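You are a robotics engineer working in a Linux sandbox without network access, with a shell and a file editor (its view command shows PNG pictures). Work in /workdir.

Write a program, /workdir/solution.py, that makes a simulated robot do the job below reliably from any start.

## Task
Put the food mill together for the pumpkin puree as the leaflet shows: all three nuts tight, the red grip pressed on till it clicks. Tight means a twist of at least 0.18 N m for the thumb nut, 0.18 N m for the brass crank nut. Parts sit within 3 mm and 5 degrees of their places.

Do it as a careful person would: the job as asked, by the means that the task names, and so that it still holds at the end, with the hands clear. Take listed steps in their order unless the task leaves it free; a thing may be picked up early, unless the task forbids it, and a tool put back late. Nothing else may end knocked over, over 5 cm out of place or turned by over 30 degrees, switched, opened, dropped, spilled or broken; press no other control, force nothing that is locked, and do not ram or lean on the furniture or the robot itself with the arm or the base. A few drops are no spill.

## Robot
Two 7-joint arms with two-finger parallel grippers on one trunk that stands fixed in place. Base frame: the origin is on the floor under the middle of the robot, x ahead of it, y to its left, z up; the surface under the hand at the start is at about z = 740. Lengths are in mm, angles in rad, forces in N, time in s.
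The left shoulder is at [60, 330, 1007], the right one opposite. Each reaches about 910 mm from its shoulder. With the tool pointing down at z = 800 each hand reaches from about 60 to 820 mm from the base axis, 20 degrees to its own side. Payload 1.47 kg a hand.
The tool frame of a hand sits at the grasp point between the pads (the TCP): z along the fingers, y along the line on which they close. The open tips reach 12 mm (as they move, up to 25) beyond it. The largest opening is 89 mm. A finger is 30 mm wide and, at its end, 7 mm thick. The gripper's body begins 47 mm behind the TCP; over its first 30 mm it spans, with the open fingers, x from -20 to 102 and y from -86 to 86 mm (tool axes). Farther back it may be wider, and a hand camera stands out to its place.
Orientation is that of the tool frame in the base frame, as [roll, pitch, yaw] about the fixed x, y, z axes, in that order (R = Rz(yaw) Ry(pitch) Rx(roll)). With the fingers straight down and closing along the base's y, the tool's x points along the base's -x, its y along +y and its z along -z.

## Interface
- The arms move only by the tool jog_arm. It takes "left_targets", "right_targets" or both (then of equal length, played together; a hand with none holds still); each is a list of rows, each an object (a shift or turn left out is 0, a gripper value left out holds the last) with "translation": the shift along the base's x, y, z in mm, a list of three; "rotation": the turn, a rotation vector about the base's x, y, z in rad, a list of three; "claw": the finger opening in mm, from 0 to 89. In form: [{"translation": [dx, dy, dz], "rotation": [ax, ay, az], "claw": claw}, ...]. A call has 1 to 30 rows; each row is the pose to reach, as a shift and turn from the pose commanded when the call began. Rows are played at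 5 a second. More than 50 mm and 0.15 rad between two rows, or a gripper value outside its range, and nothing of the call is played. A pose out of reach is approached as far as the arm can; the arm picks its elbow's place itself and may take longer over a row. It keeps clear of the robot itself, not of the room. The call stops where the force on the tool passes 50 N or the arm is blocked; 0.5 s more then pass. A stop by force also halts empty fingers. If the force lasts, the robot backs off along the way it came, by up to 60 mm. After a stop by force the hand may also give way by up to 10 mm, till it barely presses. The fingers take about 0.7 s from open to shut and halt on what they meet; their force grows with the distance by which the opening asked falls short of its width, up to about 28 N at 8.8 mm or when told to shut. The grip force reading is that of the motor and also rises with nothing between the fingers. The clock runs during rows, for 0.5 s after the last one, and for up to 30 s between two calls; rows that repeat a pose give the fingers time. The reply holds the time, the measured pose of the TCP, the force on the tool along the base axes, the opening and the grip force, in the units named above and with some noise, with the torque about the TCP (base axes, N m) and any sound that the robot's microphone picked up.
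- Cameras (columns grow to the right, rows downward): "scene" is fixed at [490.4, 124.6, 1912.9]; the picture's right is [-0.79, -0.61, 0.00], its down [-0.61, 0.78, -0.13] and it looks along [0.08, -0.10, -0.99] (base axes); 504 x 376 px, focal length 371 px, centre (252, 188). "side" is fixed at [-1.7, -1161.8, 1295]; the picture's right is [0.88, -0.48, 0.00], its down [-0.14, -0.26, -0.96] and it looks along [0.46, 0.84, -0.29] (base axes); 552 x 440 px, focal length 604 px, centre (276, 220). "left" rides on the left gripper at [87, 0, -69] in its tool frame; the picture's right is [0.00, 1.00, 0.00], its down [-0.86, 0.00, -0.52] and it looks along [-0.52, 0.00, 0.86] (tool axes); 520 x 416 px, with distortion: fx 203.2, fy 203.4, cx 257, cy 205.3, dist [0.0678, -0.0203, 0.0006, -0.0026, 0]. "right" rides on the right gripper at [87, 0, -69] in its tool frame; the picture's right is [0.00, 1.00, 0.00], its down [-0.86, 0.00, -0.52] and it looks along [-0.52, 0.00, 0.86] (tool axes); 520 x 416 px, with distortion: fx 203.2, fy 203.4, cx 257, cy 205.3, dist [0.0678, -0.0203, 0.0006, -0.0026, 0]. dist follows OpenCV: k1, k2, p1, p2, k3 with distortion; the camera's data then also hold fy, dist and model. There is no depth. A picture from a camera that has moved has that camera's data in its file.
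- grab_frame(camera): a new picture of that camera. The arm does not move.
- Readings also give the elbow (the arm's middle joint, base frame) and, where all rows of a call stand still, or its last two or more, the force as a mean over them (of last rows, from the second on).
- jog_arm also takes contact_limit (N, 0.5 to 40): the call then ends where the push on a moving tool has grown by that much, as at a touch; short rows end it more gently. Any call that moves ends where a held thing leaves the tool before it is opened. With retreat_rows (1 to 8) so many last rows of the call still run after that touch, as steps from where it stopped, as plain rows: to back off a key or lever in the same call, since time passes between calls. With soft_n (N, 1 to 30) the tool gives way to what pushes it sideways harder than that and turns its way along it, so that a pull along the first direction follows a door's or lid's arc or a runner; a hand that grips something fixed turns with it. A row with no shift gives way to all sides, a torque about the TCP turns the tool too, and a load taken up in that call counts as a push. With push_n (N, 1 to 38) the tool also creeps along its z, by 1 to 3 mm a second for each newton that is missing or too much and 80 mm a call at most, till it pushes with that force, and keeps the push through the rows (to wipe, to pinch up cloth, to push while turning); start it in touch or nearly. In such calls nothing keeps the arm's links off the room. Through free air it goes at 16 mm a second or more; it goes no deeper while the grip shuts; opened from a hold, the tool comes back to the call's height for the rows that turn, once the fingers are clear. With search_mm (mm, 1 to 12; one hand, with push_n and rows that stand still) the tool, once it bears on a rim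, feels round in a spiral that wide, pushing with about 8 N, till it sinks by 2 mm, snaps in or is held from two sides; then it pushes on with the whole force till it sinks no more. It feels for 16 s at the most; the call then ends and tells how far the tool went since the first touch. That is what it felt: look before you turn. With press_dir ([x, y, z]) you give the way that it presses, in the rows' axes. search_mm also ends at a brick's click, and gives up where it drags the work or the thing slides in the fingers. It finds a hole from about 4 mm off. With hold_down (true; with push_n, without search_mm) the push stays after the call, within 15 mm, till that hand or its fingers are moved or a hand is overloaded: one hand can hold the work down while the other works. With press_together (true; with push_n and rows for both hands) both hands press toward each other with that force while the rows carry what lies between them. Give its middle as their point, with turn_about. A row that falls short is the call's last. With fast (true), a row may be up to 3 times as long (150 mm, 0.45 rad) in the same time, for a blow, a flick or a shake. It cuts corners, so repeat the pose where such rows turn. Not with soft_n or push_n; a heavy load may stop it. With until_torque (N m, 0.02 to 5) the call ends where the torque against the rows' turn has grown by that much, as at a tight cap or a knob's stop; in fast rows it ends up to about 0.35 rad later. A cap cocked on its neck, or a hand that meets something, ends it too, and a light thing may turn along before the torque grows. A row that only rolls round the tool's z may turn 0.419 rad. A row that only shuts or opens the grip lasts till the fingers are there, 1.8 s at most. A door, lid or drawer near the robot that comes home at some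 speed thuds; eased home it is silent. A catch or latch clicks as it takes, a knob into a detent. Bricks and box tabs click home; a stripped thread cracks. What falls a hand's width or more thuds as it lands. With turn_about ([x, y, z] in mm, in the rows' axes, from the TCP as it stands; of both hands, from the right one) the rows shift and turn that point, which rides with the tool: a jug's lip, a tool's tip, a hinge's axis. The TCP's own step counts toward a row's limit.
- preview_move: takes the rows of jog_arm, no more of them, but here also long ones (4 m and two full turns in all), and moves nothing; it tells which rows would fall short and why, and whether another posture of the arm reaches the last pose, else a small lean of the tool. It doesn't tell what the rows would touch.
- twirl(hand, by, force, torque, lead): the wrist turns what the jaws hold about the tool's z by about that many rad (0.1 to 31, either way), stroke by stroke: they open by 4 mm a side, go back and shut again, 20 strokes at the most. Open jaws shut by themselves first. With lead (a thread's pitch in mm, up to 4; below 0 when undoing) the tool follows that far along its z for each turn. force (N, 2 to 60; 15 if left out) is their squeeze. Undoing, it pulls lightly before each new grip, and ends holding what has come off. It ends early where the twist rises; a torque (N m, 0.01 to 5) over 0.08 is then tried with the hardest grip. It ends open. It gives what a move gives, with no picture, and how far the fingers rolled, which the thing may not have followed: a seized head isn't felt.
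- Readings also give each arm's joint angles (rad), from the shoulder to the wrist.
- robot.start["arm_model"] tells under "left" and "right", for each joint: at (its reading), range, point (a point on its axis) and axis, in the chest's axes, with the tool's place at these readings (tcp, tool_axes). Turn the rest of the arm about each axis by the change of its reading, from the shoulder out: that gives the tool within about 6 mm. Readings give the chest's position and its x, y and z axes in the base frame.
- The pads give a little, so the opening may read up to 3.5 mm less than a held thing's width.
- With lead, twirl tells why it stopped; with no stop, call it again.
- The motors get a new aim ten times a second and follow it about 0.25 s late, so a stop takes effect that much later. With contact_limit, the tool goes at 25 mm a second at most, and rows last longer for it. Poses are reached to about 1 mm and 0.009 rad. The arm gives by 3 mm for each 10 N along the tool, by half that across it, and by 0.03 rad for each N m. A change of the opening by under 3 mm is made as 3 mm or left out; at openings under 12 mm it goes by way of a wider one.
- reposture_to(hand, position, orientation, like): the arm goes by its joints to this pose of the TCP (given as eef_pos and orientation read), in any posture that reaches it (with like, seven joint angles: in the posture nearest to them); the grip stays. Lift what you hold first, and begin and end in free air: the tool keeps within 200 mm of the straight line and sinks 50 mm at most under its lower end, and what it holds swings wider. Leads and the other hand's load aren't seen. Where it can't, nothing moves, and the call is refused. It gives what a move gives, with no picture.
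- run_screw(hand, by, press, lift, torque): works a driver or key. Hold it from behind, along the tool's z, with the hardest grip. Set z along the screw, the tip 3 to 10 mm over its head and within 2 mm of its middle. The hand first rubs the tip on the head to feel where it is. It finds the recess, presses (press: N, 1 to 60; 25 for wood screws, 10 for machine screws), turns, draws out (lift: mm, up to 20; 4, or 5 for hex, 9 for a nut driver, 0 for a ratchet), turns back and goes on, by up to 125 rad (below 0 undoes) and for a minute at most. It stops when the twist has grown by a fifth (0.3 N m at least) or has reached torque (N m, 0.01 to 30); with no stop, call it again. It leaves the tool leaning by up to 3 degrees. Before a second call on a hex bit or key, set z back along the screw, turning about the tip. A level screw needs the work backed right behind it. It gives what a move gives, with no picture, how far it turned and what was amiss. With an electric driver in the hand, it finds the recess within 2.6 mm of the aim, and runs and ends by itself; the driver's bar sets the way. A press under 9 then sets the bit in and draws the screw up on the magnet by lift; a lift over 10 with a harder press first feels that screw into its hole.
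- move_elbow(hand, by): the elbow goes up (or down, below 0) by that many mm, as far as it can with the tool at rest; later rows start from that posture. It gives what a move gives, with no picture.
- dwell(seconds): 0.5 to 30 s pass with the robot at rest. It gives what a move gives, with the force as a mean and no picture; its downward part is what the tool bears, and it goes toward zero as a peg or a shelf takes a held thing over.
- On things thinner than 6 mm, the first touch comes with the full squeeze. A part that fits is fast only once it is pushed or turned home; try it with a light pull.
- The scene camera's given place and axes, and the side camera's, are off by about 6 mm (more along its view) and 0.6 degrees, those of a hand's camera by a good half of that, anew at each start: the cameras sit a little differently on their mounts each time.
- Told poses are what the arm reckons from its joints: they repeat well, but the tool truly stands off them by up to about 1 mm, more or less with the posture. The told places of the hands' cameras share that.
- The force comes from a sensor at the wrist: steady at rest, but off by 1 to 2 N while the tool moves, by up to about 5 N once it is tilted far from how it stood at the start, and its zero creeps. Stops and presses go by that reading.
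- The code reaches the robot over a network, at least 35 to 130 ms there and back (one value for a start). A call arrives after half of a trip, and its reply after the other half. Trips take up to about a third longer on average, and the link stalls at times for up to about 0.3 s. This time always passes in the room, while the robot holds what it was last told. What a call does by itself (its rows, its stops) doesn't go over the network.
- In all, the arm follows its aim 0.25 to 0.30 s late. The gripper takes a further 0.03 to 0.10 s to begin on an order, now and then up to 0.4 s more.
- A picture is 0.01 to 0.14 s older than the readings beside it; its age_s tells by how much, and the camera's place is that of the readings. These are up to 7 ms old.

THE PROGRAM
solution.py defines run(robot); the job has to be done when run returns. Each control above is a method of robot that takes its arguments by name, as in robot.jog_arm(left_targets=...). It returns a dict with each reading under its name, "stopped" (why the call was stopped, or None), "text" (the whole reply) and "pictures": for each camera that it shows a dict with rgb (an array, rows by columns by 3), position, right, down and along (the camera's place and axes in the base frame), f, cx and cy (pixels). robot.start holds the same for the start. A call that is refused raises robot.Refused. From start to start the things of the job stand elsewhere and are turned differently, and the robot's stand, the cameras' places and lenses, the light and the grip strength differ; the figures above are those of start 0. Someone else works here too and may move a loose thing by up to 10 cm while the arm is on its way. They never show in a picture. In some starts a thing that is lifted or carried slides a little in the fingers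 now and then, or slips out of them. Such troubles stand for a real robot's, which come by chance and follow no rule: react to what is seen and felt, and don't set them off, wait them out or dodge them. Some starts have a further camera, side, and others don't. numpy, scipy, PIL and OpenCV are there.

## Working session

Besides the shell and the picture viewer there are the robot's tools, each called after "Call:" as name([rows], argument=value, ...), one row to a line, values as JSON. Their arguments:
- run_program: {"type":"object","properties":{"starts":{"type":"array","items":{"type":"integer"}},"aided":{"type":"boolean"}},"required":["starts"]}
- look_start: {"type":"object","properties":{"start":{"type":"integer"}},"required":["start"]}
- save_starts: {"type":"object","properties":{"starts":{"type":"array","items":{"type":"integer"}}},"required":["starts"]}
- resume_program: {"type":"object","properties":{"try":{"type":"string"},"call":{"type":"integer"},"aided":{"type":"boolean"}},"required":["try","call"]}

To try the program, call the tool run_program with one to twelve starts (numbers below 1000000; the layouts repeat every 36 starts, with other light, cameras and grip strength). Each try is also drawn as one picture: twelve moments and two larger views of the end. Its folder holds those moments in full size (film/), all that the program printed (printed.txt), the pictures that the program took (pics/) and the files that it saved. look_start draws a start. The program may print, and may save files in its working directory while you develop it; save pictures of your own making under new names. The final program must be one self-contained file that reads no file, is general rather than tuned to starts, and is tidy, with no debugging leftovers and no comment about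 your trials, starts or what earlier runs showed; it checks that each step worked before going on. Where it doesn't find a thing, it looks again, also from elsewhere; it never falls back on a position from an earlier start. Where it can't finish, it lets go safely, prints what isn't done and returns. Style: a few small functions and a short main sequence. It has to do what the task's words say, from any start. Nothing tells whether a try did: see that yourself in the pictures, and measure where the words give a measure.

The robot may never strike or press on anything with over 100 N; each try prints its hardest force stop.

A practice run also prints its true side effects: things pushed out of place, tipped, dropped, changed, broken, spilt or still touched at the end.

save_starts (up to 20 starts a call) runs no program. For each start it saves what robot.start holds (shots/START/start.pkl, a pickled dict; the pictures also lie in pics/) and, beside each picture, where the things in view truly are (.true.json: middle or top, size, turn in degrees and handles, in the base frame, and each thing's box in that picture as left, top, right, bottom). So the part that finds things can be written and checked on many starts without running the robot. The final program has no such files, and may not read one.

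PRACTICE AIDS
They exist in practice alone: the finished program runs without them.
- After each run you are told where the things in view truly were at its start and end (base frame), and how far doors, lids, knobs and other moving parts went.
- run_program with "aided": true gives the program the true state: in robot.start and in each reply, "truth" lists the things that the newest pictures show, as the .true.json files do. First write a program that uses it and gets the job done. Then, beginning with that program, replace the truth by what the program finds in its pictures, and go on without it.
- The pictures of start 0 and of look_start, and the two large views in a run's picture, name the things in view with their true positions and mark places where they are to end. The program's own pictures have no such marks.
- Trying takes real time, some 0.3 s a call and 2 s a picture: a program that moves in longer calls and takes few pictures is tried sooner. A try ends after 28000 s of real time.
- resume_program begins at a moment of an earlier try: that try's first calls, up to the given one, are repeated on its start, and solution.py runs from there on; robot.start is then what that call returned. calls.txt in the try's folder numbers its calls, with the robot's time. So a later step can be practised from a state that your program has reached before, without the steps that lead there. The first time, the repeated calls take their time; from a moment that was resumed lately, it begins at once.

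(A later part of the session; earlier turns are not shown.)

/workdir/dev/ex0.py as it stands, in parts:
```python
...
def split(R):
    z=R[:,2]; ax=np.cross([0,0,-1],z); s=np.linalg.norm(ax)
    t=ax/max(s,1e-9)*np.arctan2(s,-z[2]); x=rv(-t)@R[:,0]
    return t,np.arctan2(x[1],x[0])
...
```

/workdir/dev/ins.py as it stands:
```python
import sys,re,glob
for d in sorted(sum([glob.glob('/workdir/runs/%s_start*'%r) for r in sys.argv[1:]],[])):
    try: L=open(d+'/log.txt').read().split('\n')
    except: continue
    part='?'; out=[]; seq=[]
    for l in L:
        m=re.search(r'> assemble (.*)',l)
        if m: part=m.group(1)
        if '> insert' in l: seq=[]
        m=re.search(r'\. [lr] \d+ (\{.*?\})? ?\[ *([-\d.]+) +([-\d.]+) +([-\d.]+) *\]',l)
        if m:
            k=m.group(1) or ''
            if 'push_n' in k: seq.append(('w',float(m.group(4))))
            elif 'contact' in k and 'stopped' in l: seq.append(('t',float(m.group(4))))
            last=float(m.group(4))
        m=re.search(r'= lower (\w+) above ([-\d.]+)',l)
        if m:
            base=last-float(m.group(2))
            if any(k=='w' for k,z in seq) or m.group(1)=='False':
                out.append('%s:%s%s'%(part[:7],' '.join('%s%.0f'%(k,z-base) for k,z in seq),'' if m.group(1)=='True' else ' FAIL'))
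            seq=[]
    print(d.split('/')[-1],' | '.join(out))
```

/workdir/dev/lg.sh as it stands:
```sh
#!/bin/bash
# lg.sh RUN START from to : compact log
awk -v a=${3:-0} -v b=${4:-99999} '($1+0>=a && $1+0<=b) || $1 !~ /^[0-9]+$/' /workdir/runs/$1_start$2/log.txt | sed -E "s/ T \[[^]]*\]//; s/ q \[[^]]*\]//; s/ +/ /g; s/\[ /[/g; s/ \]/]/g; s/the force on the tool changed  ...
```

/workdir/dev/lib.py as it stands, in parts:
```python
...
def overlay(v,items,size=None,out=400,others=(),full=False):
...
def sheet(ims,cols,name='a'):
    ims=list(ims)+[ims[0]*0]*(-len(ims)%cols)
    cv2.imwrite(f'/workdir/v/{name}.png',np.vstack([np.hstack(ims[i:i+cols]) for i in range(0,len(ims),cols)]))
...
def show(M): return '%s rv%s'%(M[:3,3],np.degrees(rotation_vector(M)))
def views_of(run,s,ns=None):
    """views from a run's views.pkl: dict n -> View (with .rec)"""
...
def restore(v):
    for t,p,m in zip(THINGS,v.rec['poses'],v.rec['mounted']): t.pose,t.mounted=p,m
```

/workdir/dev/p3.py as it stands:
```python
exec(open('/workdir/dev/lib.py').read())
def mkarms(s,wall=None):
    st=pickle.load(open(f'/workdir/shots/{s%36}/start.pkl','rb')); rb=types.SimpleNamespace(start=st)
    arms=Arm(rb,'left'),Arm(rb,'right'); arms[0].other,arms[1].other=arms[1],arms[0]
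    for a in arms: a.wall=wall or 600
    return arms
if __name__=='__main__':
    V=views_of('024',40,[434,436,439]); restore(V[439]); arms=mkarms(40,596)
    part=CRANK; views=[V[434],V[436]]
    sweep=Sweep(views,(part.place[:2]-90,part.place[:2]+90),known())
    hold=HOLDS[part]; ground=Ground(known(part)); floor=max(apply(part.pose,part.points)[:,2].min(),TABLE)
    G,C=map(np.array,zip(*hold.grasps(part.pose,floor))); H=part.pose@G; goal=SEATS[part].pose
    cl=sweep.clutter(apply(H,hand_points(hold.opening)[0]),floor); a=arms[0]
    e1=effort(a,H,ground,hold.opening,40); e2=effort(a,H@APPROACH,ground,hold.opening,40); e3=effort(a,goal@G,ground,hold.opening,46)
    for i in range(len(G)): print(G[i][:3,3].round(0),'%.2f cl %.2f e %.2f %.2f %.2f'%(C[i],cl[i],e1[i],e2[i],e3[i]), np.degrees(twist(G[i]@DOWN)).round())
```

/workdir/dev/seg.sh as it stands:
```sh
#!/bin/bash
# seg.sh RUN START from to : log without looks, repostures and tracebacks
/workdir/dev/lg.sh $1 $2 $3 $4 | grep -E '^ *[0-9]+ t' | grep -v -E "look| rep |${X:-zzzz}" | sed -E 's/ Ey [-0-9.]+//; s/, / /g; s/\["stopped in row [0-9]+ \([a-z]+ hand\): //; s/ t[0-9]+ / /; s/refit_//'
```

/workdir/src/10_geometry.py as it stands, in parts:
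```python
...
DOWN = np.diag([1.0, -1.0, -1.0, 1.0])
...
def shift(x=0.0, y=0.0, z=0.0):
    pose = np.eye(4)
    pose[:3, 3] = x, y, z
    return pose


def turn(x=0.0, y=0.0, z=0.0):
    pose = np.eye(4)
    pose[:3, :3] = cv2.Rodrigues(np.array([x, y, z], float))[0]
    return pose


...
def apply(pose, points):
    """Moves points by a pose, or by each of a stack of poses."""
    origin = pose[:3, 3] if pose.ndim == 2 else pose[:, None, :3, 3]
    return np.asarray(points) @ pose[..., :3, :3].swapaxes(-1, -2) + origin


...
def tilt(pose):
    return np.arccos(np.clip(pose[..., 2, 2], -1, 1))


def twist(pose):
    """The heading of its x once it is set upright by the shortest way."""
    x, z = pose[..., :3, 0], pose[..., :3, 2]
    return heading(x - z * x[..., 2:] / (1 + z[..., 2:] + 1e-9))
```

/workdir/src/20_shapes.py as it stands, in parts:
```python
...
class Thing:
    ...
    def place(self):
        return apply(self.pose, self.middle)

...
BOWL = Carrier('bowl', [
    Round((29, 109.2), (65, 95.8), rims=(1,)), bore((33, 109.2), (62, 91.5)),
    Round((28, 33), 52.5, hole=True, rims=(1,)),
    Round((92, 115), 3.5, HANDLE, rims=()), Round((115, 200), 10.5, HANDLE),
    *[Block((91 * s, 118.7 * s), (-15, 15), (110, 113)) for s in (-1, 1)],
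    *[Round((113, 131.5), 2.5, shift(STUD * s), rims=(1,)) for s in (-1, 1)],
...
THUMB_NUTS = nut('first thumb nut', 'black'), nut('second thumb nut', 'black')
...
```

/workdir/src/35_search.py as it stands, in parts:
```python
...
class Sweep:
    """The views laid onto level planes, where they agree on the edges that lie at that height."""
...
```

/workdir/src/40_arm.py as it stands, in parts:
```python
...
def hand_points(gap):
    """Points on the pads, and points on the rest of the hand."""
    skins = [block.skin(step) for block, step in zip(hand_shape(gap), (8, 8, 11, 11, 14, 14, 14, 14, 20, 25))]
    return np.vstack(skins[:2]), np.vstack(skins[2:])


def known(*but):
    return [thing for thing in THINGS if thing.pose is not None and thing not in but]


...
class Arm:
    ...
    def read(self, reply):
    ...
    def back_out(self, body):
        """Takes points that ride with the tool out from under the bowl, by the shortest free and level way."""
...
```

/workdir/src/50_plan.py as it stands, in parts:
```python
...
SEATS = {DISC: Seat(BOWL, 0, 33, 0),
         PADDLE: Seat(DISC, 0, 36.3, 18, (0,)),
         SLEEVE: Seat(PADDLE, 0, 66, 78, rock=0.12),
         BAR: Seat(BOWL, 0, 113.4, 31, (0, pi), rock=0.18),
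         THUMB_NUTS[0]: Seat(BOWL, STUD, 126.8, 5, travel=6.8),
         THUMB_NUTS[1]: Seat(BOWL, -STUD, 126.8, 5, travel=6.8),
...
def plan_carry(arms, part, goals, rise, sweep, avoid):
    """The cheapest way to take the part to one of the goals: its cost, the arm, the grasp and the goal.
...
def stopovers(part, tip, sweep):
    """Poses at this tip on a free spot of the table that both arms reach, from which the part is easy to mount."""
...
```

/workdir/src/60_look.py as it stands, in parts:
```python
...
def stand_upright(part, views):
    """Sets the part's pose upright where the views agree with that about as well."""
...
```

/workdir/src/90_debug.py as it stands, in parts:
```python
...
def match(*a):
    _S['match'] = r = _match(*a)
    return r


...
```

```bash
cd /workdir; export OMP_NUM_THREADS=1; cat > dev/p4.py <<'EOF'
exec(open('/workdir/dev/p3.py').read().split("if __name__")[0])
V=views_of('024',46); ns=sorted(V); print([n for n in ns if n>125])
vs=[V[n] for n in ns if 145<n<=157][-2:]; restore(V[[n for n in ns if n>157][0]]); arms=mkarms(46,560)
part=THUMB_NUTS[0]; print(part.pose[:3,3],BOWL.pose[:3,3]); p0=part.pose
sheet([overlay(v,[(part,part.pose)],size=90) for v in vs]+[overlay(v,[(part,shift(604,-119,740))],size=90) for v in vs],4)
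stand_upright(part,vs); print(show(part.pose))
for pose in part.pose,shift(604,-119,740):
    part.pose=pose; print(match(part,pose,vs,known(part)))
    sweep=Sweep(vs,(part.place[:2]-90,part.place[:2]+90),known()); se=SEATS[part]
    t0=time.time(); r=plan_carry(arms,part,np.array([se.pose@turn(z=a) for a in se.spins]),30,sweep,[]); print(time.time()-t0,r[0])
    if len(r)<2: r=plan_carry(arms,part,stopovers(part,0,sweep),30,sweep,[]); print('via',r[0])
    if len(r)>1:
        a=r[1]; a.pose=part.pose@r[2]; print(a.side,np.degrees(tilt(a.pose@DOWN)),np.degrees(twist(a.pose@DOWN)))
        a.load,a.held=part,inv(r[2]); a.follow=lambda P: print('back',(P[-1]-a.pose)[:3,3])
        t0=time.time(); a.back_out(np.vstack([*hand_points(25),apply(a.held,part.points)])); print(time.time()-t0)
EOF
python3 dev/p4.py
```

```text
[127, 132, 137, 139, 142, 151, 153, 155, 157, 159, 161, 168, 170, 172, 174, 176, 178, 185, 187, 189, 191, 193, 195, 202, 204, 206, 208, 210, 212]
[ 605.4  -117.62  747.58] [664.81 -59.45 739.99]
[ 603.47 -118.05  737.73] rv[-0.   -0.   -7.68]
(np.float64(0.6575084801113568), 105)
0.57499098777771 3.9557026189373135
right 56.00000359777209 37.3162292567012
back [-36.96 -15.31   5.  ]
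0.03221750259399414
(np.float64(0.40405935908911683), 101)
0.363189697265625 3.927604186398317
right 56.0 29.999999999999993
back [-36.96 -15.31   5.  ]
0.037198781967163086
```

View /workdir/v/a.png

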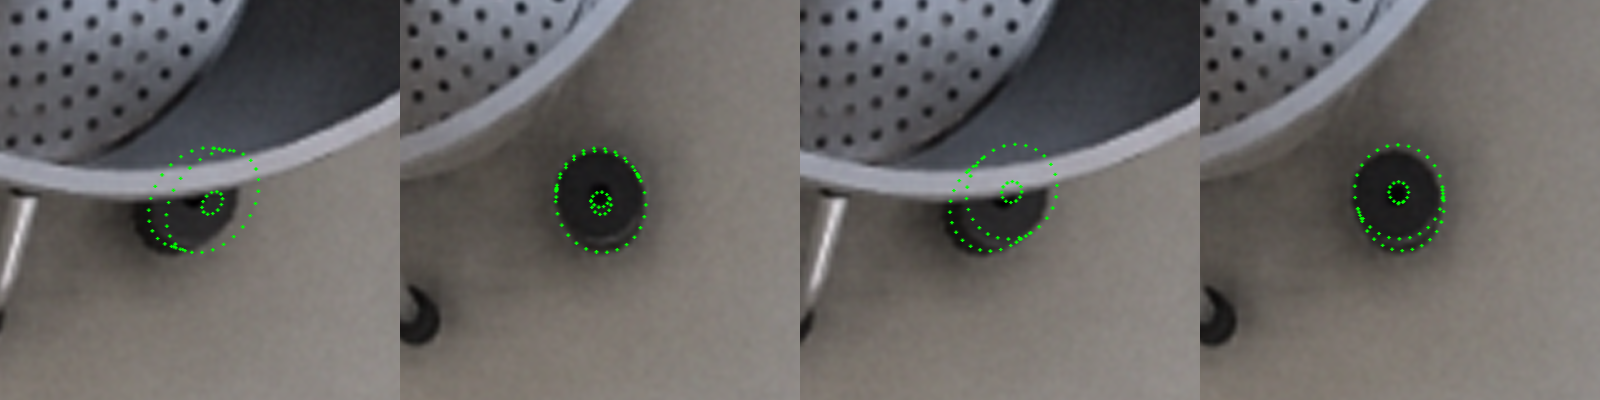

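Call:
run_program(starts=[37,43,45,52,40,46,41,44], aided=true)

```text
start 37: the program ran to its end; ended at 1158 s after 722 calls; force stops 0; side effects: none; picture: runs/025_start37/film.png
truly, at the start (base frame, mm): food mill bowl middle [677.0, -35.0, 806.0], turned -90.0 degrees; sieve disc middle [474.0, 80.0, 750.0], turned -88.0 degrees; mill paddle middle [625.0, -275.0, 802.0], turned -90.0 degrees; bearing sleeve middle [747.0, -172.0, 750.0], turned -2.0 degrees; cross bar middle [701.0, 353.0, 758.0], turned -12.0 degrees; mill crank middle [646.0, 314.0, 767.0], turned -12.0 degrees; thumb nut middle [725.0, -337.0, 755.0], turned 0.0 degrees; thumb nut middle [475.0, -218.0, 747.0], turned -103.0 degrees; brass crank nut middle [848.0, -342.0, 747.0], turned 160.0 degrees; crank grip middle [469.0, 247.0, 753.0], turned 57.0 degrees
truly, at the end (base frame, mm): food mill bowl middle [675.0, -31.0, 806.0], turned -91.0 degrees; sieve disc middle [662.0, -55.0, 784.0], turned -103.0 degrees; mill paddle middle [677.0, -57.0, 830.0], turned -93.0 degrees; bearing sleeve middle [663.0, -56.0, 830.0], turned 49.0 degrees; cross bar middle [663.0, -57.0, 857.0], turned 89.0 degrees; mill crank middle [663.0, -90.0, 875.0], turned -91.0 degrees; thumb nut middle [665.0, 49.0, 867.0], turned -44.0 degrees; thumb nut middle [660.0, -163.0, 867.0], turned -72.0 degrees; brass crank nut middle [663.0, -58.0, 881.0], turned 24.0 degrees; crank grip middle [662.0, -124.0, 892.0], turned 161.0 degrees
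Trying again: the first thumb nut is not seen on its seat.

start 43: the program ran to its end; ended at 1141 s after 709 calls; force stops 0; side effects: none; picture: runs/025_start43/film.png
truly, at the start (base frame, mm): food mill bowl middle [627.0, -88.0, 806.0], turned -91.0 degrees; sieve disc middle [437.0, 29.0, 750.0], turned -70.0 degrees; mill paddle middle [565.0, -340.0, 802.0], turned -101.0 degrees; bearing sleeve middle [419.0, -237.0, 763.0], turned 59.0 degrees; cross bar middle [553.0, 313.0, 758.0], turned 32.0 degrees; mill crank middle [661.0, 279.0, 764.0], turned -16.0 degrees; thumb nut middle [878.0, -391.0, 747.0], turned -26.0 degrees; thumb nut middle [445.0, -166.0, 747.0], turned -154.0 degrees; brass crank nut middle [765.0, -439.0, 747.0], turned 10.0 degrees; crank grip middle [615.0, 116.0, 753.0], turned 68.0 degrees
truly, at the end (base frame, mm): food mill bowl middle [625.0, -89.0, 806.0], turned -94.0 degrees; sieve disc middle [611.0, -112.0, 784.0], turned -88.0 degrees; mill paddle middle [626.0, -114.0, 830.0], turned -95.0 degrees; bearing sleeve middle [612.0, -113.0, 830.0], turned 6.0 degrees; cross bar middle [611.0, -114.0, 857.0], turned -93.0 degrees; mill crank middle [611.0, -147.0, 875.0], turned -93.0 degrees; thumb nut middle [605.0, -220.0, 867.0], turned -99.0 degrees; thumb nut middle [618.0, -8.0, 867.0], turned -118.0 degrees; brass crank nut middle [612.0, -114.0, 881.0], turned -175.0 degrees; crank grip middle [609.0, -180.0, 893.0], turned 125.0 degrees; ribbed rest middle [570.0, 285.0, 747.0], turned -58.0 degrees; mill parts board middle [622.0, -323.0, 750.0], turned -92.0 degrees; clear panel cover middle [605.0, -495.0, 768.0], turned 0.0 degrees
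Trying again: the fingers missed the sieve disc.

start 45: the program ran to its end; ended at 1179 s after 765 calls; force stops 0; side effects: none; picture: runs/025_start45/film.png
truly, at the start (base frame, mm): food mill bowl middle [677.0, 66.0, 806.0], turned -90.0 degrees; sieve disc middle [544.0, 259.0, 750.0], turned -92.0 degrees; mill paddle middle [873.0, -242.0, 794.0], turned 87.0 degrees; bearing sleeve middle [484.0, -27.0, 763.0], turned -166.0 degrees; cross bar middle [709.0, 444.0, 758.0], turned -14.0 degrees; mill crank middle [614.0, 406.0, 766.0], turned 179.0 degrees; thumb nut middle [492.0, -81.0, 747.0], turned -148.0 degrees; thumb nut middle [696.0, -176.0, 755.0], turned -73.0 degrees; brass crank nut middle [394.0, -127.0, 747.0], turned 57.0 degrees; crank grip middle [771.0, 279.0, 753.0], turned -129.0 degrees
truly, at the end (base frame, mm): food mill bowl middle [675.0, 64.0, 806.0], turned -91.0 degrees; sieve disc middle [662.0, 39.0, 784.0], turned -109.0 degrees; mill paddle middle [676.0, 37.0, 830.0], turned -98.0 degrees; bearing sleeve middle [661.0, 39.0, 830.0], turned -111.0 degrees; cross bar middle [662.0, 39.0, 857.0], turned -91.0 degrees; mill crank middle [661.0, 7.0, 875.0], turned -91.0 degrees; thumb nut middle [664.0, 144.0, 867.0], turned -149.0 degrees; thumb nut middle [661.0, -68.0, 867.0], turned -152.0 degrees; brass crank nut middle [661.0, 39.0, 880.0], turned -70.0 degrees; crank grip middle [660.0, -27.0, 894.0], turned 159.0 degrees
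Trying again: the left hand fell short (out of reach).
Trying again: the left hand fell short (out of reach).

start 52: the program ran to its end; ended at 1206 s after 737 calls; force stops 0; side effects: none; picture: runs/025_start52/film.png
truly, at the start (base frame, mm): food mill bowl middle [637.0, -91.0, 806.0], turned -87.0 degrees; sieve disc middle [456.0, 12.0, 750.0], turned -92.0 degrees; mill paddle middle [575.0, -356.0, 802.0], turned -163.0 degrees; bearing sleeve middle [424.0, -142.0, 763.0], turned 57.0 degrees; cross bar middle [599.0, 300.0, 758.0], turned -18.0 degrees; mill crank middle [689.0, 168.0, 752.0], turned -176.0 degrees; thumb nut middle [689.0, -351.0, 755.0], turned 169.0 degrees; thumb nut middle [463.0, -277.0, 750.0], turned 7.0 degrees; brass crank nut middle [879.0, -341.0, 747.0], turned -50.0 degrees; crank grip middle [602.0, 130.0, 753.0], turned 29.0 degrees; mill parts board middle [590.0, -337.0, 750.0], turned -97.0 degrees
truly, at the end (base frame, mm): food mill bowl middle [637.0, -94.0, 806.0], turned -90.0 degrees; sieve disc middle [625.0, -118.0, 784.0], turned -122.0 degrees; mill paddle middle [640.0, -120.0, 830.0], turned -93.0 degrees; bearing sleeve middle [626.0, -119.0, 830.0], turned 6.0 degrees; cross bar middle [625.0, -120.0, 857.0], turned -90.0 degrees; mill crank middle [626.0, -152.0, 875.0], turned -90.0 degrees; thumb nut middle [625.0, -226.0, 867.0], turned 147.0 degrees; thumb nut middle [625.0, -14.0, 867.0], turned -27.0 degrees; brass crank nut middle [626.0, -120.0, 881.0], turned -169.0 degrees; crank grip middle [626.0, -186.0, 893.0], turned 149.0 degrees; mill parts board middle [592.0, -338.0, 750.0], turned -97.0 degrees; ribbed rest middle [591.0, 277.0, 747.0], turned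 -108.0 degrees; clear panel cover middle [605.0, -495.0, 768.0], turned 0.0 degrees
Trying again: the brass nut did not get tight.

start 40: the program ran to its end; ended at 750 s after 490 calls; force stops 0; side effects: none; picture: runs/025_start40/film.png
truly, at the start (base frame, mm): food mill bowl middle [627.0, 15.0, 806.0], turned -90.0 degrees; sieve disc middle [438.0, 127.0, 750.0], turned -101.0 degrees; mill paddle middle [500.0, -263.0, 802.0], turned -16.0 degrees; bearing sleeve middle [611.0, -269.0, 771.0], turned 161.0 degrees; cross bar middle [585.0, 376.0, 758.0], turned 14.0 degrees; mill crank middle [654.0, 295.0, 756.0], turned 124.0 degrees; thumb nut middle [599.0, -211.0, 755.0], turned 3.0 degrees; thumb nut middle [877.0, -241.0, 747.0], turned 149.0 degrees; brass crank nut middle [599.0, -156.0, 752.0], turned -172.0 degrees; crank grip middle [709.0, 199.0, 753.0], turned -26.0 degrees; mill parts board middle [615.0, -234.0, 750.0], turned -89.0 degrees; clear panel cover middle [605.0, -395.0, 768.0], turned 0.0 degrees
truly, at the end (base frame, mm): food mill bowl middle [626.0, 17.0, 806.0], turned -91.0 degrees; sieve disc middle [614.0, -8.0, 784.0], turned -103.0 degrees; mill paddle middle [628.0, -9.0, 830.0], turned -91.0 degrees; bearing sleeve middle [614.0, -9.0, 830.0], turned 105.0 degrees; cross bar middle [614.0, -9.0, 857.0], turned -91.0 degrees; mill crank middle [613.0, -42.0, 874.0], turned -91.0 degrees; thumb nut middle [611.0, -114.0, 867.0], turned -21.0 degrees; thumb nut middle [615.0, 98.0, 867.0], turned 117.0 degrees; brass crank nut middle [586.0, -154.0, 752.0], turned -173.0 degrees; crank grip middle [709.0, 199.0, 753.0], turned -26.0 degrees; ribbed rest middle [591.0, 357.0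, 747.0], turned -78.0 degrees; mill parts board middle [615.0, -234.0, 750.0], turned -89.0 degrees
Trying again: the brass nut is not where it was.
Trying again: the fingers missed the brass nut.
Trying again: the brass nut lies where no hand can take it.
Trying again: the brass nut is not where it was.
CRASH fasten)
    ~~~~~~~~^^^^^^^^^^^^^^^^^^^^
  File "solution.py", line 1720, in g
    r = f(*a, **kw)
  File "solution.py", line 1606, in assemble
    carry(arms, part, avoid)
    ~~~~~^^^^^^^^^^^^^^^^^^^
  File "solution.py", line 1726, in g
    raise RuntimeError('dev guard')
RuntimeError: dev guard

start 46: the program ran to its end; ended at 1211 s after 727 calls; force stops 0; side effects: none; picture: runs/025_start46/film.png
truly, at the start (base frame, mm): food mill bowl middle [677.0, -35.0, 806.0], turned -90.0 degrees; sieve disc middle [641.0, 168.0, 750.0], turned -90.0 degrees; mill paddle middle [621.0, -267.0, 802.0], turned 87.0 degrees; bearing sleeve middle [489.0, 44.0, 763.0], turned 81.0 degrees; cross bar middle [678.0, 325.0, 758.0], turned -1.0 degrees; mill crank middle [631.0, 276.0, 767.0], turned -1.0 degrees; thumb nut middle [525.0, -62.0, 747.0], turned 124.0 degrees; thumb nut middle [550.0, -303.0, 755.0], turned 105.0 degrees; brass crank nut middle [786.0, -370.0, 752.0], turned 9.0 degrees; crank grip middle [647.0, 413.0, 753.0], turned -173.0 degrees
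truly, at the end (base frame, mm): food mill bowl middle [675.0, -35.0, 806.0], turned -94.0 degrees; sieve disc middle [661.0, -57.0, 784.0], turned -124.0 degrees; mill paddle middle [676.0, -61.0, 830.0], turned -101.0 degrees; bearing sleeve middle [662.0, -57.0, 830.0], turned 43.0 degrees; cross bar middle [661.0, -59.0, 857.0], turned 86.0 degrees; mill crank middle [659.0, -92.0, 875.0], turned -95.0 degrees; thumb nut middle [669.0, 46.0, 867.0], turned 50.0 degrees; thumb nut middle [653.0, -165.0, 867.0], turned 151.0 degrees; brass crank nut middle [661.0, -59.0, 881.0], turned 139.0 degrees; crank grip middle [656.0, -126.0, 893.0], turned 127.0 degrees
Trying again: the fingers do not get round the brass nut.

start 41: the program ran to its end; ended at 1103 s after 684 calls; force stops 0; side effects: ml crank is still touched; picture: runs/025_start41/film.png
truly, at the start (base frame, mm): food mill bowl middle [677.0, 65.0, 806.0], turned -90.0 degrees; sieve disc middle [490.0, 223.0, 750.0], turned -70.0 degrees; mill paddle middle [686.0, -142.0, 802.0], turned -174.0 degrees; bearing sleeve middle [849.0, -202.0, 763.0], turned 148.0 degrees; cross bar middle [680.0, 418.0, 758.0], turned -8.0 degrees; mill crank middle [781.0, 292.0, 752.0], turned 175.0 degrees; thumb nut middle [545.0, -111.0, 750.0], turned -127.0 degrees; thumb nut middle [808.0, -277.0, 747.0], turned -11.0 degrees; brass crank nut middle [494.0, 87.0, 747.0], turned 86.0 degrees; crank grip middle [604.0, 528.0, 753.0], turned -135.0 degrees; fuse holder middle [655.0, -760.0, 749.0], turned -90.0 degrees
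truly, at the end (base frame, mm): food mill bowl middle [675.0, 63.0, 806.0], turned -91.0 degrees; sieve disc middle [663.0, 39.0, 784.0], turned -87.0 degrees; mill paddle middle [678.0, 38.0, 830.0], turned -92.0 degrees; bearing sleeve middle [664.0, 38.0, 830.0], turned 119.0 degrees; cross bar middle [663.0, 38.0, 857.0], turned -92.0 degrees; mill crank middle [665.0, 6.0, 874.0], turned -88.0 degrees; thumb nut middle [660.0, -68.0, 867.0], turned -128.0 degrees; thumb nut middle [665.0, 144.0, 867.0], turned -41.0 degrees; brass crank nut middle [664.0, 39.0, 882.0], turned -85.0 degrees; crank grip middle [603.0, 529.0, 753.0], turned 171.0 degrees; mill parts board middle [681.0, -164.0, 750.0], turned -89.0 degrees; leaflet middle [929.0, 40.0, 873.0], turned -90.0 degrees; clear panel cover middle [655.0, -345.0, 768.0], turned 0.0 degrees; ribbed rest middle [679.0, 399.0, 747.0], turned -99.0 degrees
Trying again: the right hand fell short (out of reach).
Trying again: the fingers missed the crank.
Trying again: the left hand fell short (out of reach).
Trying again: the left hand fell short (out of reach).
CRASH 
  File "solution.py", line 1720, in g
    r = f(*a, **kw)
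  File "solution.py", line 1523, in fasten_crank
    screw(helper.other, nut, arc, 14, most=31)
    ~~~~~^^^^^^^^^^^^^^^^^^^^^^^^^^^^^^^^^^^^^
  File "solution.py", line 1726, in g
    raise RuntimeError('dev guard')
RuntimeError: dev guard

start 44: the program ran to its end; ended at 1204 s after 787 calls; force stops 0; side effects: none; picture: runs/025_start44/film.png
truly, at the start (base frame, mm): food mill bowl middle [627.0, -35.0, 806.0], turned -90.0 degrees; sieve disc middle [438.0, 109.0, 750.0], turned -105.0 degrees; mill paddle middle [505.0, -294.0, 802.0], turned 179.0 degrees; bearing sleeve middle [492.0, -226.0, 771.0], turned 21.0 degrees; cross bar middle [623.0, 356.0, 758.0], turned 11.0 degrees; mill crank middle [677.0, 298.0, 765.0], turned 9.0 degrees; thumb nut middle [567.0, -364.0, 747.0], turned 2.0 degrees; thumb nut middle [762.0, -320.0, 747.0], turned -53.0 degrees; brass crank nut middle [686.0, -222.0, 755.0], turned -48.0 degrees; crank grip middle [623.0, 155.0, 753.0], turned -109.0 degrees; mill parts board middle [615.0, -275.0, 750.0], turned -90.0 degrees; clear panel cover middle [605.0, -445.0, 768.0], turned 0.0 degrees
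truly, at the end (base frame, mm): food mill bowl middle [623.0, -33.0, 806.0], turned -94.0 degrees; sieve disc middle [608.0, -56.0, 784.0], turned -102.0 degrees; mill paddle middle [624.0, -59.0, 830.0], turned -96.0 degrees; bearing sleeve middle [609.0, -58.0, 830.0], turned -47.0 degrees; cross bar middle [609.0, -58.0, 857.0], turned -94.0 degrees; mill crank middle [607.0, -91.0, 875.0], turned -94.0 degrees; thumb nut middle [616.0, 48.0, 867.0], turned 67.0 degrees; thumb nut middle [602.0, -164.0, 867.0], turned -71.0 degrees; brass crank nut middle [609.0, -58.0, 881.0], turned -154.0 degrees; crank grip middle [605.0, -125.0, 893.0], turned 149.0 degrees; clear panel cover middle [605.0, -445.0, 768.0], turned 0.0 degrees; mill parts board middle [615.0, -275.0, 750.0], turned -90.0 degrees; ribbed rest middle [629.0, 329.0, 747.0], turned -79.0 degrees
Trying again: the left hand fell short (out of reach).
Trying again: the left hand fell short (out of reach).
Trying again: the left hand fell short (out of reach).
Trying again: the left hand fell short (out of reach).
```

```bash
cd /workdir; python3 dev/ins.py 025; for s in 37 43 45 52 40 46 41 44; do echo == $s; grep -E "FAILED" runs/025_start$s/log.txt | awk '{$2="";$3=""; print}' | uniq -w 4 | cut -c1-120; done
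```

```text
025_start37 second :t5 t4 t5 w-1
025_start40 cross b:t8 t8 w8 t9 w2
025_start41 sleeve:t57 t57 w57 t58 w57 t57 w52 t0 | cross b:t8 t8 w8 t8 w8 t8 w7 t8 w7 t7 w4 t-1
025_start43 first t:t6 t5 t5 w2 t0 | crank:t6 t6 w-2
025_start44 
025_start45 second :t5 t5 t5 w-1
025_start46 
025_start52 second :t5 t4 t3 w-1 | red gri:t11 t10 w-4
== 37
155   FAILED in carry the first thumb nut is not seen on its seat
== 43
50   FAILED in pick the fingers missed the sieve disc
== 45
565   FAILED in screw the left hand fell short (out of reach)
609   FAILED in screw the left hand fell short (out of reach)
== 52
610   FAILED in fasten_crank the brass nut did not get tight
== 40
422   FAILED in pick the brass nut is not where it was
440   FAILED in pick the fingers missed the brass nut
457   FAILED in carry the brass nut lies where no hand can take it
473   FAILED in pick the brass nut is not where it was
490   FAILED in carry the brass nut lies where no hand can take it
== 46
416   FAILED in pick the fingers do not get round the brass nut
== 41
292   FAILED in gauge the right hand fell short (out of reach)
437   FAILED in pick the fingers missed the crank
598   FAILED in screw the left hand fell short (out of reach)
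641   FAILED in screw the left hand fell short (out of reach)
684   FAILED in screw the left hand fell short (out of reach)
== 44
468   FAILED in screw the left hand fell short (out of reach)
508   FAILED in screw the left hand fell short (out of reach)
558   FAILED in screw the left hand fell short (out of reach)
603   FAILED in screw the left hand fell short (out of reach)
```

```bash
cd /workdir; W=190 dev/seg.sh 025 45 520 570 | tail -42; grep -E "^ *(56[2-5]) " runs/025_start45/log.txt | cut -c1-330 | tail -8
```

```text
 530 . l 3 [663.5 37.6 900.3] [-179.6 -0.3 -26.2] F [0.5 -2.5 11.9] g 23.9 
 531 . l 3 [663.3 36.7 900.1] [-179.6 0.1 -63.6] F [-2.0 -1.2 14.3] g 23.9 
 532 . l 4 [661. 38.7 896.5] [-179.6 0.6 -63.9] F [1.9 -1.1 3.0] g 36.0 
 533 . l 10 [659.8 39.1 899.] [179.7 0.5 111.5] F [1.1 -0.9 0.3] g 36.0 
 534 . l 2 [660.2 39.7 899.5] [179.6 0.4 111.5] F [1.8 1.5 0.4] g 23.9 
 535 . l 3 [661.4 39.4 899.5] [179.8 -0.2 65.7] F [0.2 2.1 8.1] g 23.9 
 536 . l 3 [661.7 38.9 899.3] [179.8 -0.3 19.8] F [4.4 -1.7 10.8] g 23.9 
 537 . l 2 [662.7 38.3 898.9] [-179.8 -0.3 -3.2] F [-0.4 0.4 13.6] g 23.9 
 538 TQ 36.05 tq 0.01 gap 23.9 z 883.2 nut 65 bowl -91 [675.0 64.0] paddle -93 crank -89
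 539 . l 2 [662.1 38. 898.9] [-179.7 -0.1 -25.6] F [3.8 -3.0 4.9] g 23.9 
 540 TQ 36.44 tq 0.02 gap 23.9 z 883.2 nut 43 bowl -91 [675.0 64.0] paddle -93 crank -89
 541 . l 2 [662. 37.6 898.7] [-180. 0.1 -48.9] F [2.1 -1.5 5.1] g 23.9 
 542 TQ 36.85 tq -0.00 gap 23.9 z 883.0 nut 19 bowl -91 [675.0 64.0] paddle -94 crank -89
 543 . l 2 [661.8 37.4 898.7] [-180. 0.1 -64.1] F [1.8 -1.8 4.1] g 23.9 
 544 TQ 37.12 tq 0.01 gap 23.9 z 883.0 nut 4 bowl -91 [675.0 64.0] paddle -94 crank -89
 545 . l 4 [661.5 40.1 896.5] [-179.8 0.4 -64.2] F [0.3 -1.4 2.1] g 36.3 
 546 . l 10 [661.3 40.4 900.1] [179.9 0.4 111.5] F [0.9 -0.8 -0.2] g 36.0 
 547 . l 2 [661.2 40.3 900.3] [179.9 0.4 111.5] F [0.9 -1.0 0.0] g 24.8 
 548 . l 2 [662.5 40.2 900.3] [179.9 0. 88.8] F [-2.0 0.8 9.1] g 24.5 
 549 TQ 37.51 tq 0.02 gap 24.5 z 884.6 nut -22 bowl -91 [675.0 64.0] paddle -96 crank -89
 550 . l 2 [662.2 40.4 900.2] [179.5 -0.1 65.4] F [1.4 -0.8 9.6] g 24.5 
 551 TQ 37.92 tq 0.04 gap 24.5 z 884.5 nut -45 bowl -91 [675.0 64.0] paddle -97 crank -89
 552 . l 2 [663.4 39.6 900.] [179.9 -0.2 42.8] F [0.8 -1.5 11.7] g 23.9 
 553 TQ 38.31 tq 0.04 gap 23.9 z 884.3 nut -68 bowl -91 [675.0 64.0] paddle -97 crank -89
 554 . l 2 [663.2 39.2 899.9] [179.9 -0.5 20.] F [0.9 -1.3 13.2] g 23.9 
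 555 TQ 38.71 tq 0.03 gap 23.9 z 884.2 nut -91 bowl -91 [675.0 64.0] paddle -97 crank -89
 556 . l 2 [663.7 38.2 899.6] [-179.8 -0.3 -3.3] F [0.9 -1.6 14.0] g 23.9 
 557 TQ 39.12 tq 0.04 gap 23.9 z 883.9 nut -114 bowl -91 [675.0 64.0] paddle -97 crank -89
 558 . l 2 [663.6 37.7 899.5] [-179.7 -0.1 -25.7] F [0.6 -2.3 15.5] g 23.9 
 559 TQ 39.51 tq 0.03 gap 23.9 z 883.8 nut -137 bowl -91 [675.0 64.0] paddle -97 crank -90
 560 . l 2 [663.6 37.1 899.5] [-179.7 0. -48.6] F [-1.5 -1.7 15.6] g 23.9 
 561 TQ 39.91 tq 0.04 gap 23.9 z 883.8 nut -160 bowl -91 [675.0 64.0] paddle -97 crank -90
 562 . l 2 [663. 36.8 899.3] [-179.7 0.1 -63.8] F [-0.2 -2.3 15.4] g 23.9 
 563 TQ 40.18 tq 0.04 gap 23.9 z 883.6 nut -175 bowl -91 [675.0 64.0] paddle -97 crank -90
 564 . l 4 [661. 38.2 896.5] [180. 0.7 -64.3] F [1.3 -2.6 4.9] g 36.0 
 565 . l 10 [660.4 39.8 897.1] [-179.9 0.3 111.7] F [1.2 -0.9 -0.3] g 36.0 
 565 FAILED in screw the left hand fell short (out of reach)
 565 FAILED in fasten_crank the left hand fell short (out of reach)
 566 . l 4 [661.2 39.7 896.6] [-179.9 0.3 111.6] F [1.0 -0.9 -0.1] g 53.9 
 567 . l 3 [660.8 39.9 949.2] [-179.9 0.4 111.6] F [1.1 -0.6 -0.3] g 53.9 
 569 . r 4 [658. -40.3 894.4] [-173.2 -68.8 54.8] F [-0.3 0.1 -0.1] g 25.7 
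 570 . r 2 [657.7 -40.1 938.3] [-173.1 -68.6 54.7] F [-0.3 0.2 -0.1] g 25.7 
 562 t851 w1748     . l 2  [663.   36.8 899.3] [-179.7    0.1  -63.8] F [-0.2, -2.3, 15.4] T [0.07, 0.17, 0.06] g 23.9 q [ 0.3  0.8  0.3  1.1 -0.2  1.3 -0.6] Ey 243.8 
 563 t851 w1750     TQ 40.18 tq 0.04 gap 23.9 z 883.6 nut -175 bowl -91 [675.0, 64.0] paddle -97 crank -90
 564 t853 w1754     . l 4  [661.   38.2 896.5] [180.    0.7 -64.3] F [1.3, -2.6, 4.9] T [0.05, 0.11, 0.05] g 36.0 q [ 0.3  0.8  0.3  1.1 -0.2  1.3 -0.6] Ey 244.2 
 565 t856 w1763     . l 10  [660.4  39.8 897.1] [-179.9    0.3  111.7] F [1.2, -0.9, -0.3] T [0.13, 0.17, 0.02] g 36.0 q [ 0.6  0.8 -0.3  1.1  0.2  1.2  2.3] Ey 203.2 
 565 t856 w1763     FAILED in screw the left hand fell short (out of reach)
 565 t856 w1763    FAILED in fasten_crank the left hand fell short (out of reach)
```

```bash
cd /workdir; for p in "44 468" "44 508" "44 558" "44 603" "41 598" "41 641" "41 292"; do set -- $p; echo "== $p"; grep -E "^ *($(($2-2))|$(($2-1))|$2) .* \. [lr] " runs/025_start$1/log.txt | sed -E 's/ +/ /g' | cut -c1-300; done
```

```text
== 44 468
 466 t715 w1480 . l 2 [609.5 -58.5 899.4] [-179.8 -0.3 -65.8] F [0.1, -0.4, 14.3] T [-0.08, 0.16, 0.03] g 24.1 q [ 0.5 0.8 0.2 1.1 -0.1 1.3 -0.5] Ey 202.1 
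 467 t717 w1485 . l 4 [607.3 -58.1 896.8] [179.7 0.1 -66.1] F [0.2, -2.3, 5.3] T [-0.02, -0.01, -0.01] g 36.4 q [ 0.5 0.8 0.2 1.1 -0.1 1.3 -0.5] Ey 200.9 
 468 t719 w1491 . l 7 [607.4 -54.6 897.2] [-179.7 0.4 33.5] F [0.2, 0.0, 1.0] T [0.01, 0.06, 0.0] g 36.0 q [ 0.7 0.8 -0.1 1.1 0.1 1.3 1.2] Ey 181.9 
== 44 508
 506 t781 w1633 . l 2 [609.2 -58.1 899.3] [-179.8 -0.5 -65.6] F [-0.6, 0.4, 14.3] T [-0.08, 0.0, 0.04] g 24.1 q [ 0.5 0.8 0.2 1.1 -0.1 1.3 -0.5] Ey 200.1 
 507 t783 w1638 . l 4 [607.1 -58.3 896.5] [-180. 0.2 -65.9] F [0.3, -1.9, 5.3] T [-0.03, -0.03, 0.01] g 36.4 q [ 0.5 0.8 0.2 1.1 -0.1 1.3 -0.5] Ey 199.1 
 508 t785 w1644 . l 7 [606.7 -56.3 897.4] [179.7 0.3 33.3] F [0.2, -0.2, 0.7] T [0.03, 0.01, 0.02] g 36.0 q [ 0.7 0.8 -0.1 1.1 0.1 1.2 1.1] Ey 180.1 
== 44 558
 556 t864 w1847 . l 3 [610.9 -60.7 899.4] [-179.3 0.1 -65.8] F [-2.9, -1.8, 16.1] T [-0.07, 0.21, 0.04] g 25.9 q [ 0.5 0.8 0.3 1. -0.2 1.3 -0.4] Ey 204.0 
 557 t866 w1852 . l 4 [610.5 -58. 896.4] [-179.5 0.5 -65.5] F [1.8, -2.9, 5.6] T [-0.17, 0.1, 0.08] g 38.2 q [ 0.5 0.8 0.3 1.1 -0.2 1.3 -0.4] Ey 205.1 
 558 t868 w1861 . l 10 [608.9 -55.9 896.7] [179.8 0.8 101.7] F [0.5, -0.1, 0.8] T [0.02, 0.05, 0.03] g 37.4 q [ 0.7 0.8 -0.2 1.1 0.2 1.2 2.3] Ey 172.9 
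== 44 603
 602 t944 w2040 . l 4 [609. -59.6 896.3] [-179.8 0.2 -66. ] F [1.6, -2.6, 6.4] T [-0.21, 0.15, 0.07] g 37.1 q [ 0.5 0.8 0.3 1.1 -0.2 1.3 -0.4] Ey 207.0 
 603 t947 w2049 . l 10 [608.6 -56.3 896.7] [-179.8 0.6 102.2] F [0.6, -0.1, 0.7] T [0.01, 0.09, 0.03] g 36.7 q [ 0.7 0.8 -0.2 1.1 0.2 1.3 2.3] Ey 173.2 
== 41 598
 596 t942 w1824 . l 3 [663.6 38.4 899.3] [-179.5 -0.1 -64.2] F [-1.6, 0.8, 13.5] T [-0.15, 0.09, 0.03] g 24.0 q [ 0.3 0.8 0.3 1.1 -0.2 1.3 -0.6] Ey 244.9 
 597 t943 w1829 . l 4 [660.6 38.4 896.7] [-179.6 0.4 -64.3] F [-0.1, -1.0, 3.8] T [-0.09, -0.14, 0.0] g 36.3 q [ 0.3 0.8 0.3 1.1 -0.2 1.3 -0.6] Ey 243.9 
 598 t946 w1836 . l 10 [660.5 40.5 898. ] [179.8 0.4 111.4] F [-0.2, 0.9, 0.2] T [-0.12, -0.04, 0.0] g 36.0 q [ 0.6 0.8 -0.3 1.1 0.2 1.2 2.3] Ey 203.2 
== 41 641
 640 t1024 w2001 . l 4 [662.7 37.7 896.8] [-179.8 0.4 -64.2] F [0.7, -2.1, 4.4] T [-0.17, -0.05, 0.05] g 36.3 q [ 0.3 0.8 0.3 1.1 -0.2 1.3 -0.6] Ey 242.9 
 641 t1027 w2009 . l 10 [663.1 40.9 897.7] [179.7 0.8 111.3] F [-0.4, 0.9, 0.0] T [-0.12, -0.07, 0.02] g 36.0 q [ 0.6 0.8 -0.3 1.1 0.2 1.2 2.3] Ey 203.1 
== 41 292
 290 t473 w933 . r 2 [664.3 138.1 926.5] [179.9 -16.2 43.3] F [0.5, 0.4, 0.2] T [-0.05, 0.06, 0.01] g 26.1 q [ 0.6 1. 0. 0.8 0. 1.1 -0.1] Ey -166.0 
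 292 t475 w939 . r 2 [666.3 137.3 918. ] [-180. -13.4 43.2] F [0.8, 0.6, 1.2] T [-0.12, 0.12, 0.01] g 26.1 q [ 0.6 1.2 0. 0.4 0. 1.3 -0.1] Ey -155.0 ['right hand out of reach, approached as far as the arm can: row 1 (row 1: the arm is stretched; short by 10.0 mm and 0.052 rad)']
```

```bash
cd /workdir; for s in 37 43 45 52 46 44 41; do echo "== $s"; awk '/> fasten_crank/{on=1} /> assemble red/{on=0} on' runs/025_start$s/log.txt | awk '/ \. [lr] /{ if (match($0,/F \[[^]]*\]/)) {f=substr($0,RSTART,RLENGTH); split(f,a,","); fz=a[3]+0}} /> screw/{printf "\n  screw %s %s: ", $6,$8} /TQ/{printf "%.1f:%.0fN,%.2f,%+d ", $5,fz,$7,$NF-$(NF-2)} /FAILED in screw/{printf "FAIL"}' | cut -c1-700; echo; done
```

```text
== 37

  screw left 19: 0.8:8N,0.05,+0 3.2:8N,0.09,+1 4.0:10N,0.06,+2 4.8:12N,0.06,+2 5.6:7N,0.07,+2 6.4:9N,0.06,+2 12.8:8N,0.04,+2 16.7:12N,0.06,+2 17.5:7N,0.06,+1 18.3:10N,0.03,+2 22.3:7N,0.07,+0 23.1:10N,0.07,+1 24.7:8N,0.06,+0 25.5:10N,0.06,+0 30.3:11N,0.06,+0 
  screw left 19: 32.6:9N,0.06,+1 36.2:8N,0.03,+0 36.6:11N,0.07,+0 37.0:10N,0.05,+0 37.4:13N,0.09,+0 37.8:13N,0.08,+0 38.2:13N,0.08,+0 38.5:8N,0.07,+1 39.0:10N,0.16,+1 39.4:13N,0.14,+0 39.8:13N,0.19,+0 40.1:13N,0.16,+1 40.5:12N,0.25,+1 40.9:8N,0.22,+1 41.4:8N,0.24,+1 41.7:7N,-0.05,+1 42.1:3N,0.31,+1 

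== 43

  screw left 18: 0.8:6N,0.06,+1 1.6:11N,0.06,+1 3.0:8N,0.06,+4 3.9:10N,0.07,+4 5.3:7N,0.08,+6 6.1:10N,0.08,+6 6.8:14N,0.05,+6 7.6:7N,0.08,+6 8.4:10N,0.09,+6 9.0:13N,0.06,+6 9.8:7N,0.08,+7 10.6:11N,0.10,+7 11.3:12N,0.07,+7 12.1:7N,0.08,+5 12.9:11N,0.09,+6 14.3:8N,0.06,+6 15.1:12N,0.08,+6 16.6:7N,0.08,+5 17.4:11N,0.10,+6 18.1:12N,0.04,+8 18.9:8N,0.07,+5 19.7:10N,0.09,+6 20.3:12N,0.06,+7 21.1:7N,0.09,+6 21.9:12N,0.09,+7 23.4:7N,0.06,+6 24.2:11N,0.07,+7 24.9:12N,0.08,+7 25.6:7N,0.08,+6 26.4:11N,0.08,+6 27.1:13N,0.06,+8 27.9:7N,0.07,+6 30.2:7N,0.07,+6 31.0:12N,0.07,+7 
  screw left 18: 34.0:8N,0.07,+1 34.9:11N,0.09,+1 35.9:8N,0.10,+1 36.3:11N,0.12,+1 36.7:12N,0.14,+1 37.1:11N,0.12,+1 37.5:13N,0.14,+1 37.8:5N,0.15,+1 38.2:8N,0.18,+1 38.6:11N,0.26,+1 39.0:13N,0.23,+1 39.4:14N,0.31,+1 39.8:14N,0.31,+1 40.0:14N,0.25,+2 

== 45

  screw left 24: 0.8:8N,0.01,+3 6.1:14N,0.03,+3 10.0:0N,0.12,+7 10.4:0N,0.15,+7 10.8:1N,0.10,+7 11.6:3N,0.06,+7 12.2:4N,0.06,+7 12.7:8N,0.02,+7 
  screw left 24: 36.0:14N,0.01,+4 36.4:5N,0.02,+4 36.9:5N,-0.00,+5 37.1:4N,0.01,+5 37.5:9N,0.02,+7 37.9:10N,0.04,+8 38.3:12N,0.04,+8 38.7:13N,0.03,+8 39.1:14N,0.04,+8 39.5:16N,0.03,+7 39.9:16N,0.04,+7 40.2:15N,0.04,+7 FAIL
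  screw left 24: 0.8:8N,0.03,+5 6.1:14N,0.05,+6 FAIL
  screw left 23: 0.8:8N,0.02,+6 6.6:8N,0.03,+7 8.8:6N,0.09,+7 9.2:9N,0.09,+7 9.6:12N,0.10,+7 10.0:13N,0.11,+6 10.4:14N,0.14,+7 10.8:14N,0.07,+7 11.2:7N,0.09,+7 11.6:6N,0.40,+7 
  screw left 23: 31.8:5N,0.15,+6 32.2:2N,0.43,+7 

== 52

  screw left 18: 0.8:7N,0.00,-3 2.3:11N,0.07,-2 6.1:9N,-0.01,+5 6.8:10N,0.05,+5 12.1:7N,-0.03,+5 18.0:12N,0.05,+5 18.8:8N,-0.07,+5 24.1:9N,-0.01,+6 24.8:12N,0.05,+7 30.1:7N,-0.10,+6 
  screw left 18: 33.3:11N,0.07,+2 36.3:10N,-0.02,+2 36.7:11N,0.02,+2 37.1:11N,-0.02,+2 
  screw left 18: 0.8:4N,0.05,+2 1.2:9N,0.18,+2 1.6:11N,0.18,+2 2.0:12N,0.27,+2 2.2:12N,0.51,+2 
  screw left 18: 31.8:3N,0.27,+3 

== 46

  screw left 13: 0.8:8N,0.01,-3 6.4:11N,0.02,+1 12.7:11N,0.01,+7 18.3:8N,0.01,+6 24.7:7N,0.04,+6 30.3:10N,0.02,+5 
  screw left 13: 36.2:8N,0.04,+4 36.6:11N,0.04,+5 37.0:12N,0.02,+5 37.4:12N,0.05,+6 37.8:7N,0.04,+5 38.2:10N,0.05,+5 38.5:12N,0.06,+5 39.0:12N,0.09,+6 39.3:8N,0.10,+6 39.7:12N,0.11,+5 40.1:14N,0.16,+5 40.5:14N,0.13,+5 40.9:1N,0.16,+5 41.3:1N,0.22,+6 41.7:1N,0.29,+5 42.1:2N,0.33,+5 

== 44

  screw left 14: 0.8:8N,0.00,+4 6.8:12N,0.00,-1 FAIL
  screw left 14: 0.8:7N,-0.01,+0 FAIL
  screw left 23: 0.8:7N,0.02,-1 6.7:8N,0.02,+4 FAIL
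  screw left 23: 0.8:8N,0.01,+3 5.3:14N,0.06,+4 5.8:16N,0.10,+4 FAIL
  screw left 13: 0.8:8N,0.02,+5 6.4:12N,0.01,+4 12.8:12N,0.05,+1 13.6:9N,0.09,+2 14.4:14N,0.13,+1 14.8:9N,0.11,+2 15.2:3N,0.16,+1 15.6:4N,0.20,+1 15.9:5N,0.31,+1 
  screw left 13: 31.8:8N,0.20,+1 32.2:16N,0.28,+2 32.6:5N,0.27,+1 33.0:7N,0.26,+2 33.4:9N,0.18,+2 33.8:4N,0.27,+2 34.2:5N,0.20,+2 34.6:7N,0.13,+2 35.0:9N,0.19,+2 35.4:6N,0.31,+2 

== 41

  screw left 24: 0.8:9N,0.05,+0 6.1:16N,0.04,+4 8.5:2N,0.07,+8 9.2:2N,0.08,+8 12.2:4N,0.05,+8 12.6:10N,0.02,+7 
  screw left 24: FAIL
  screw left 24: 0.8:8N,0.00,+1 6.1:14N,0.04,+2 FAIL
  screw left 24: 0.8:8N,0.02,+3 6.1:14N,0.05,+6 FAIL
```

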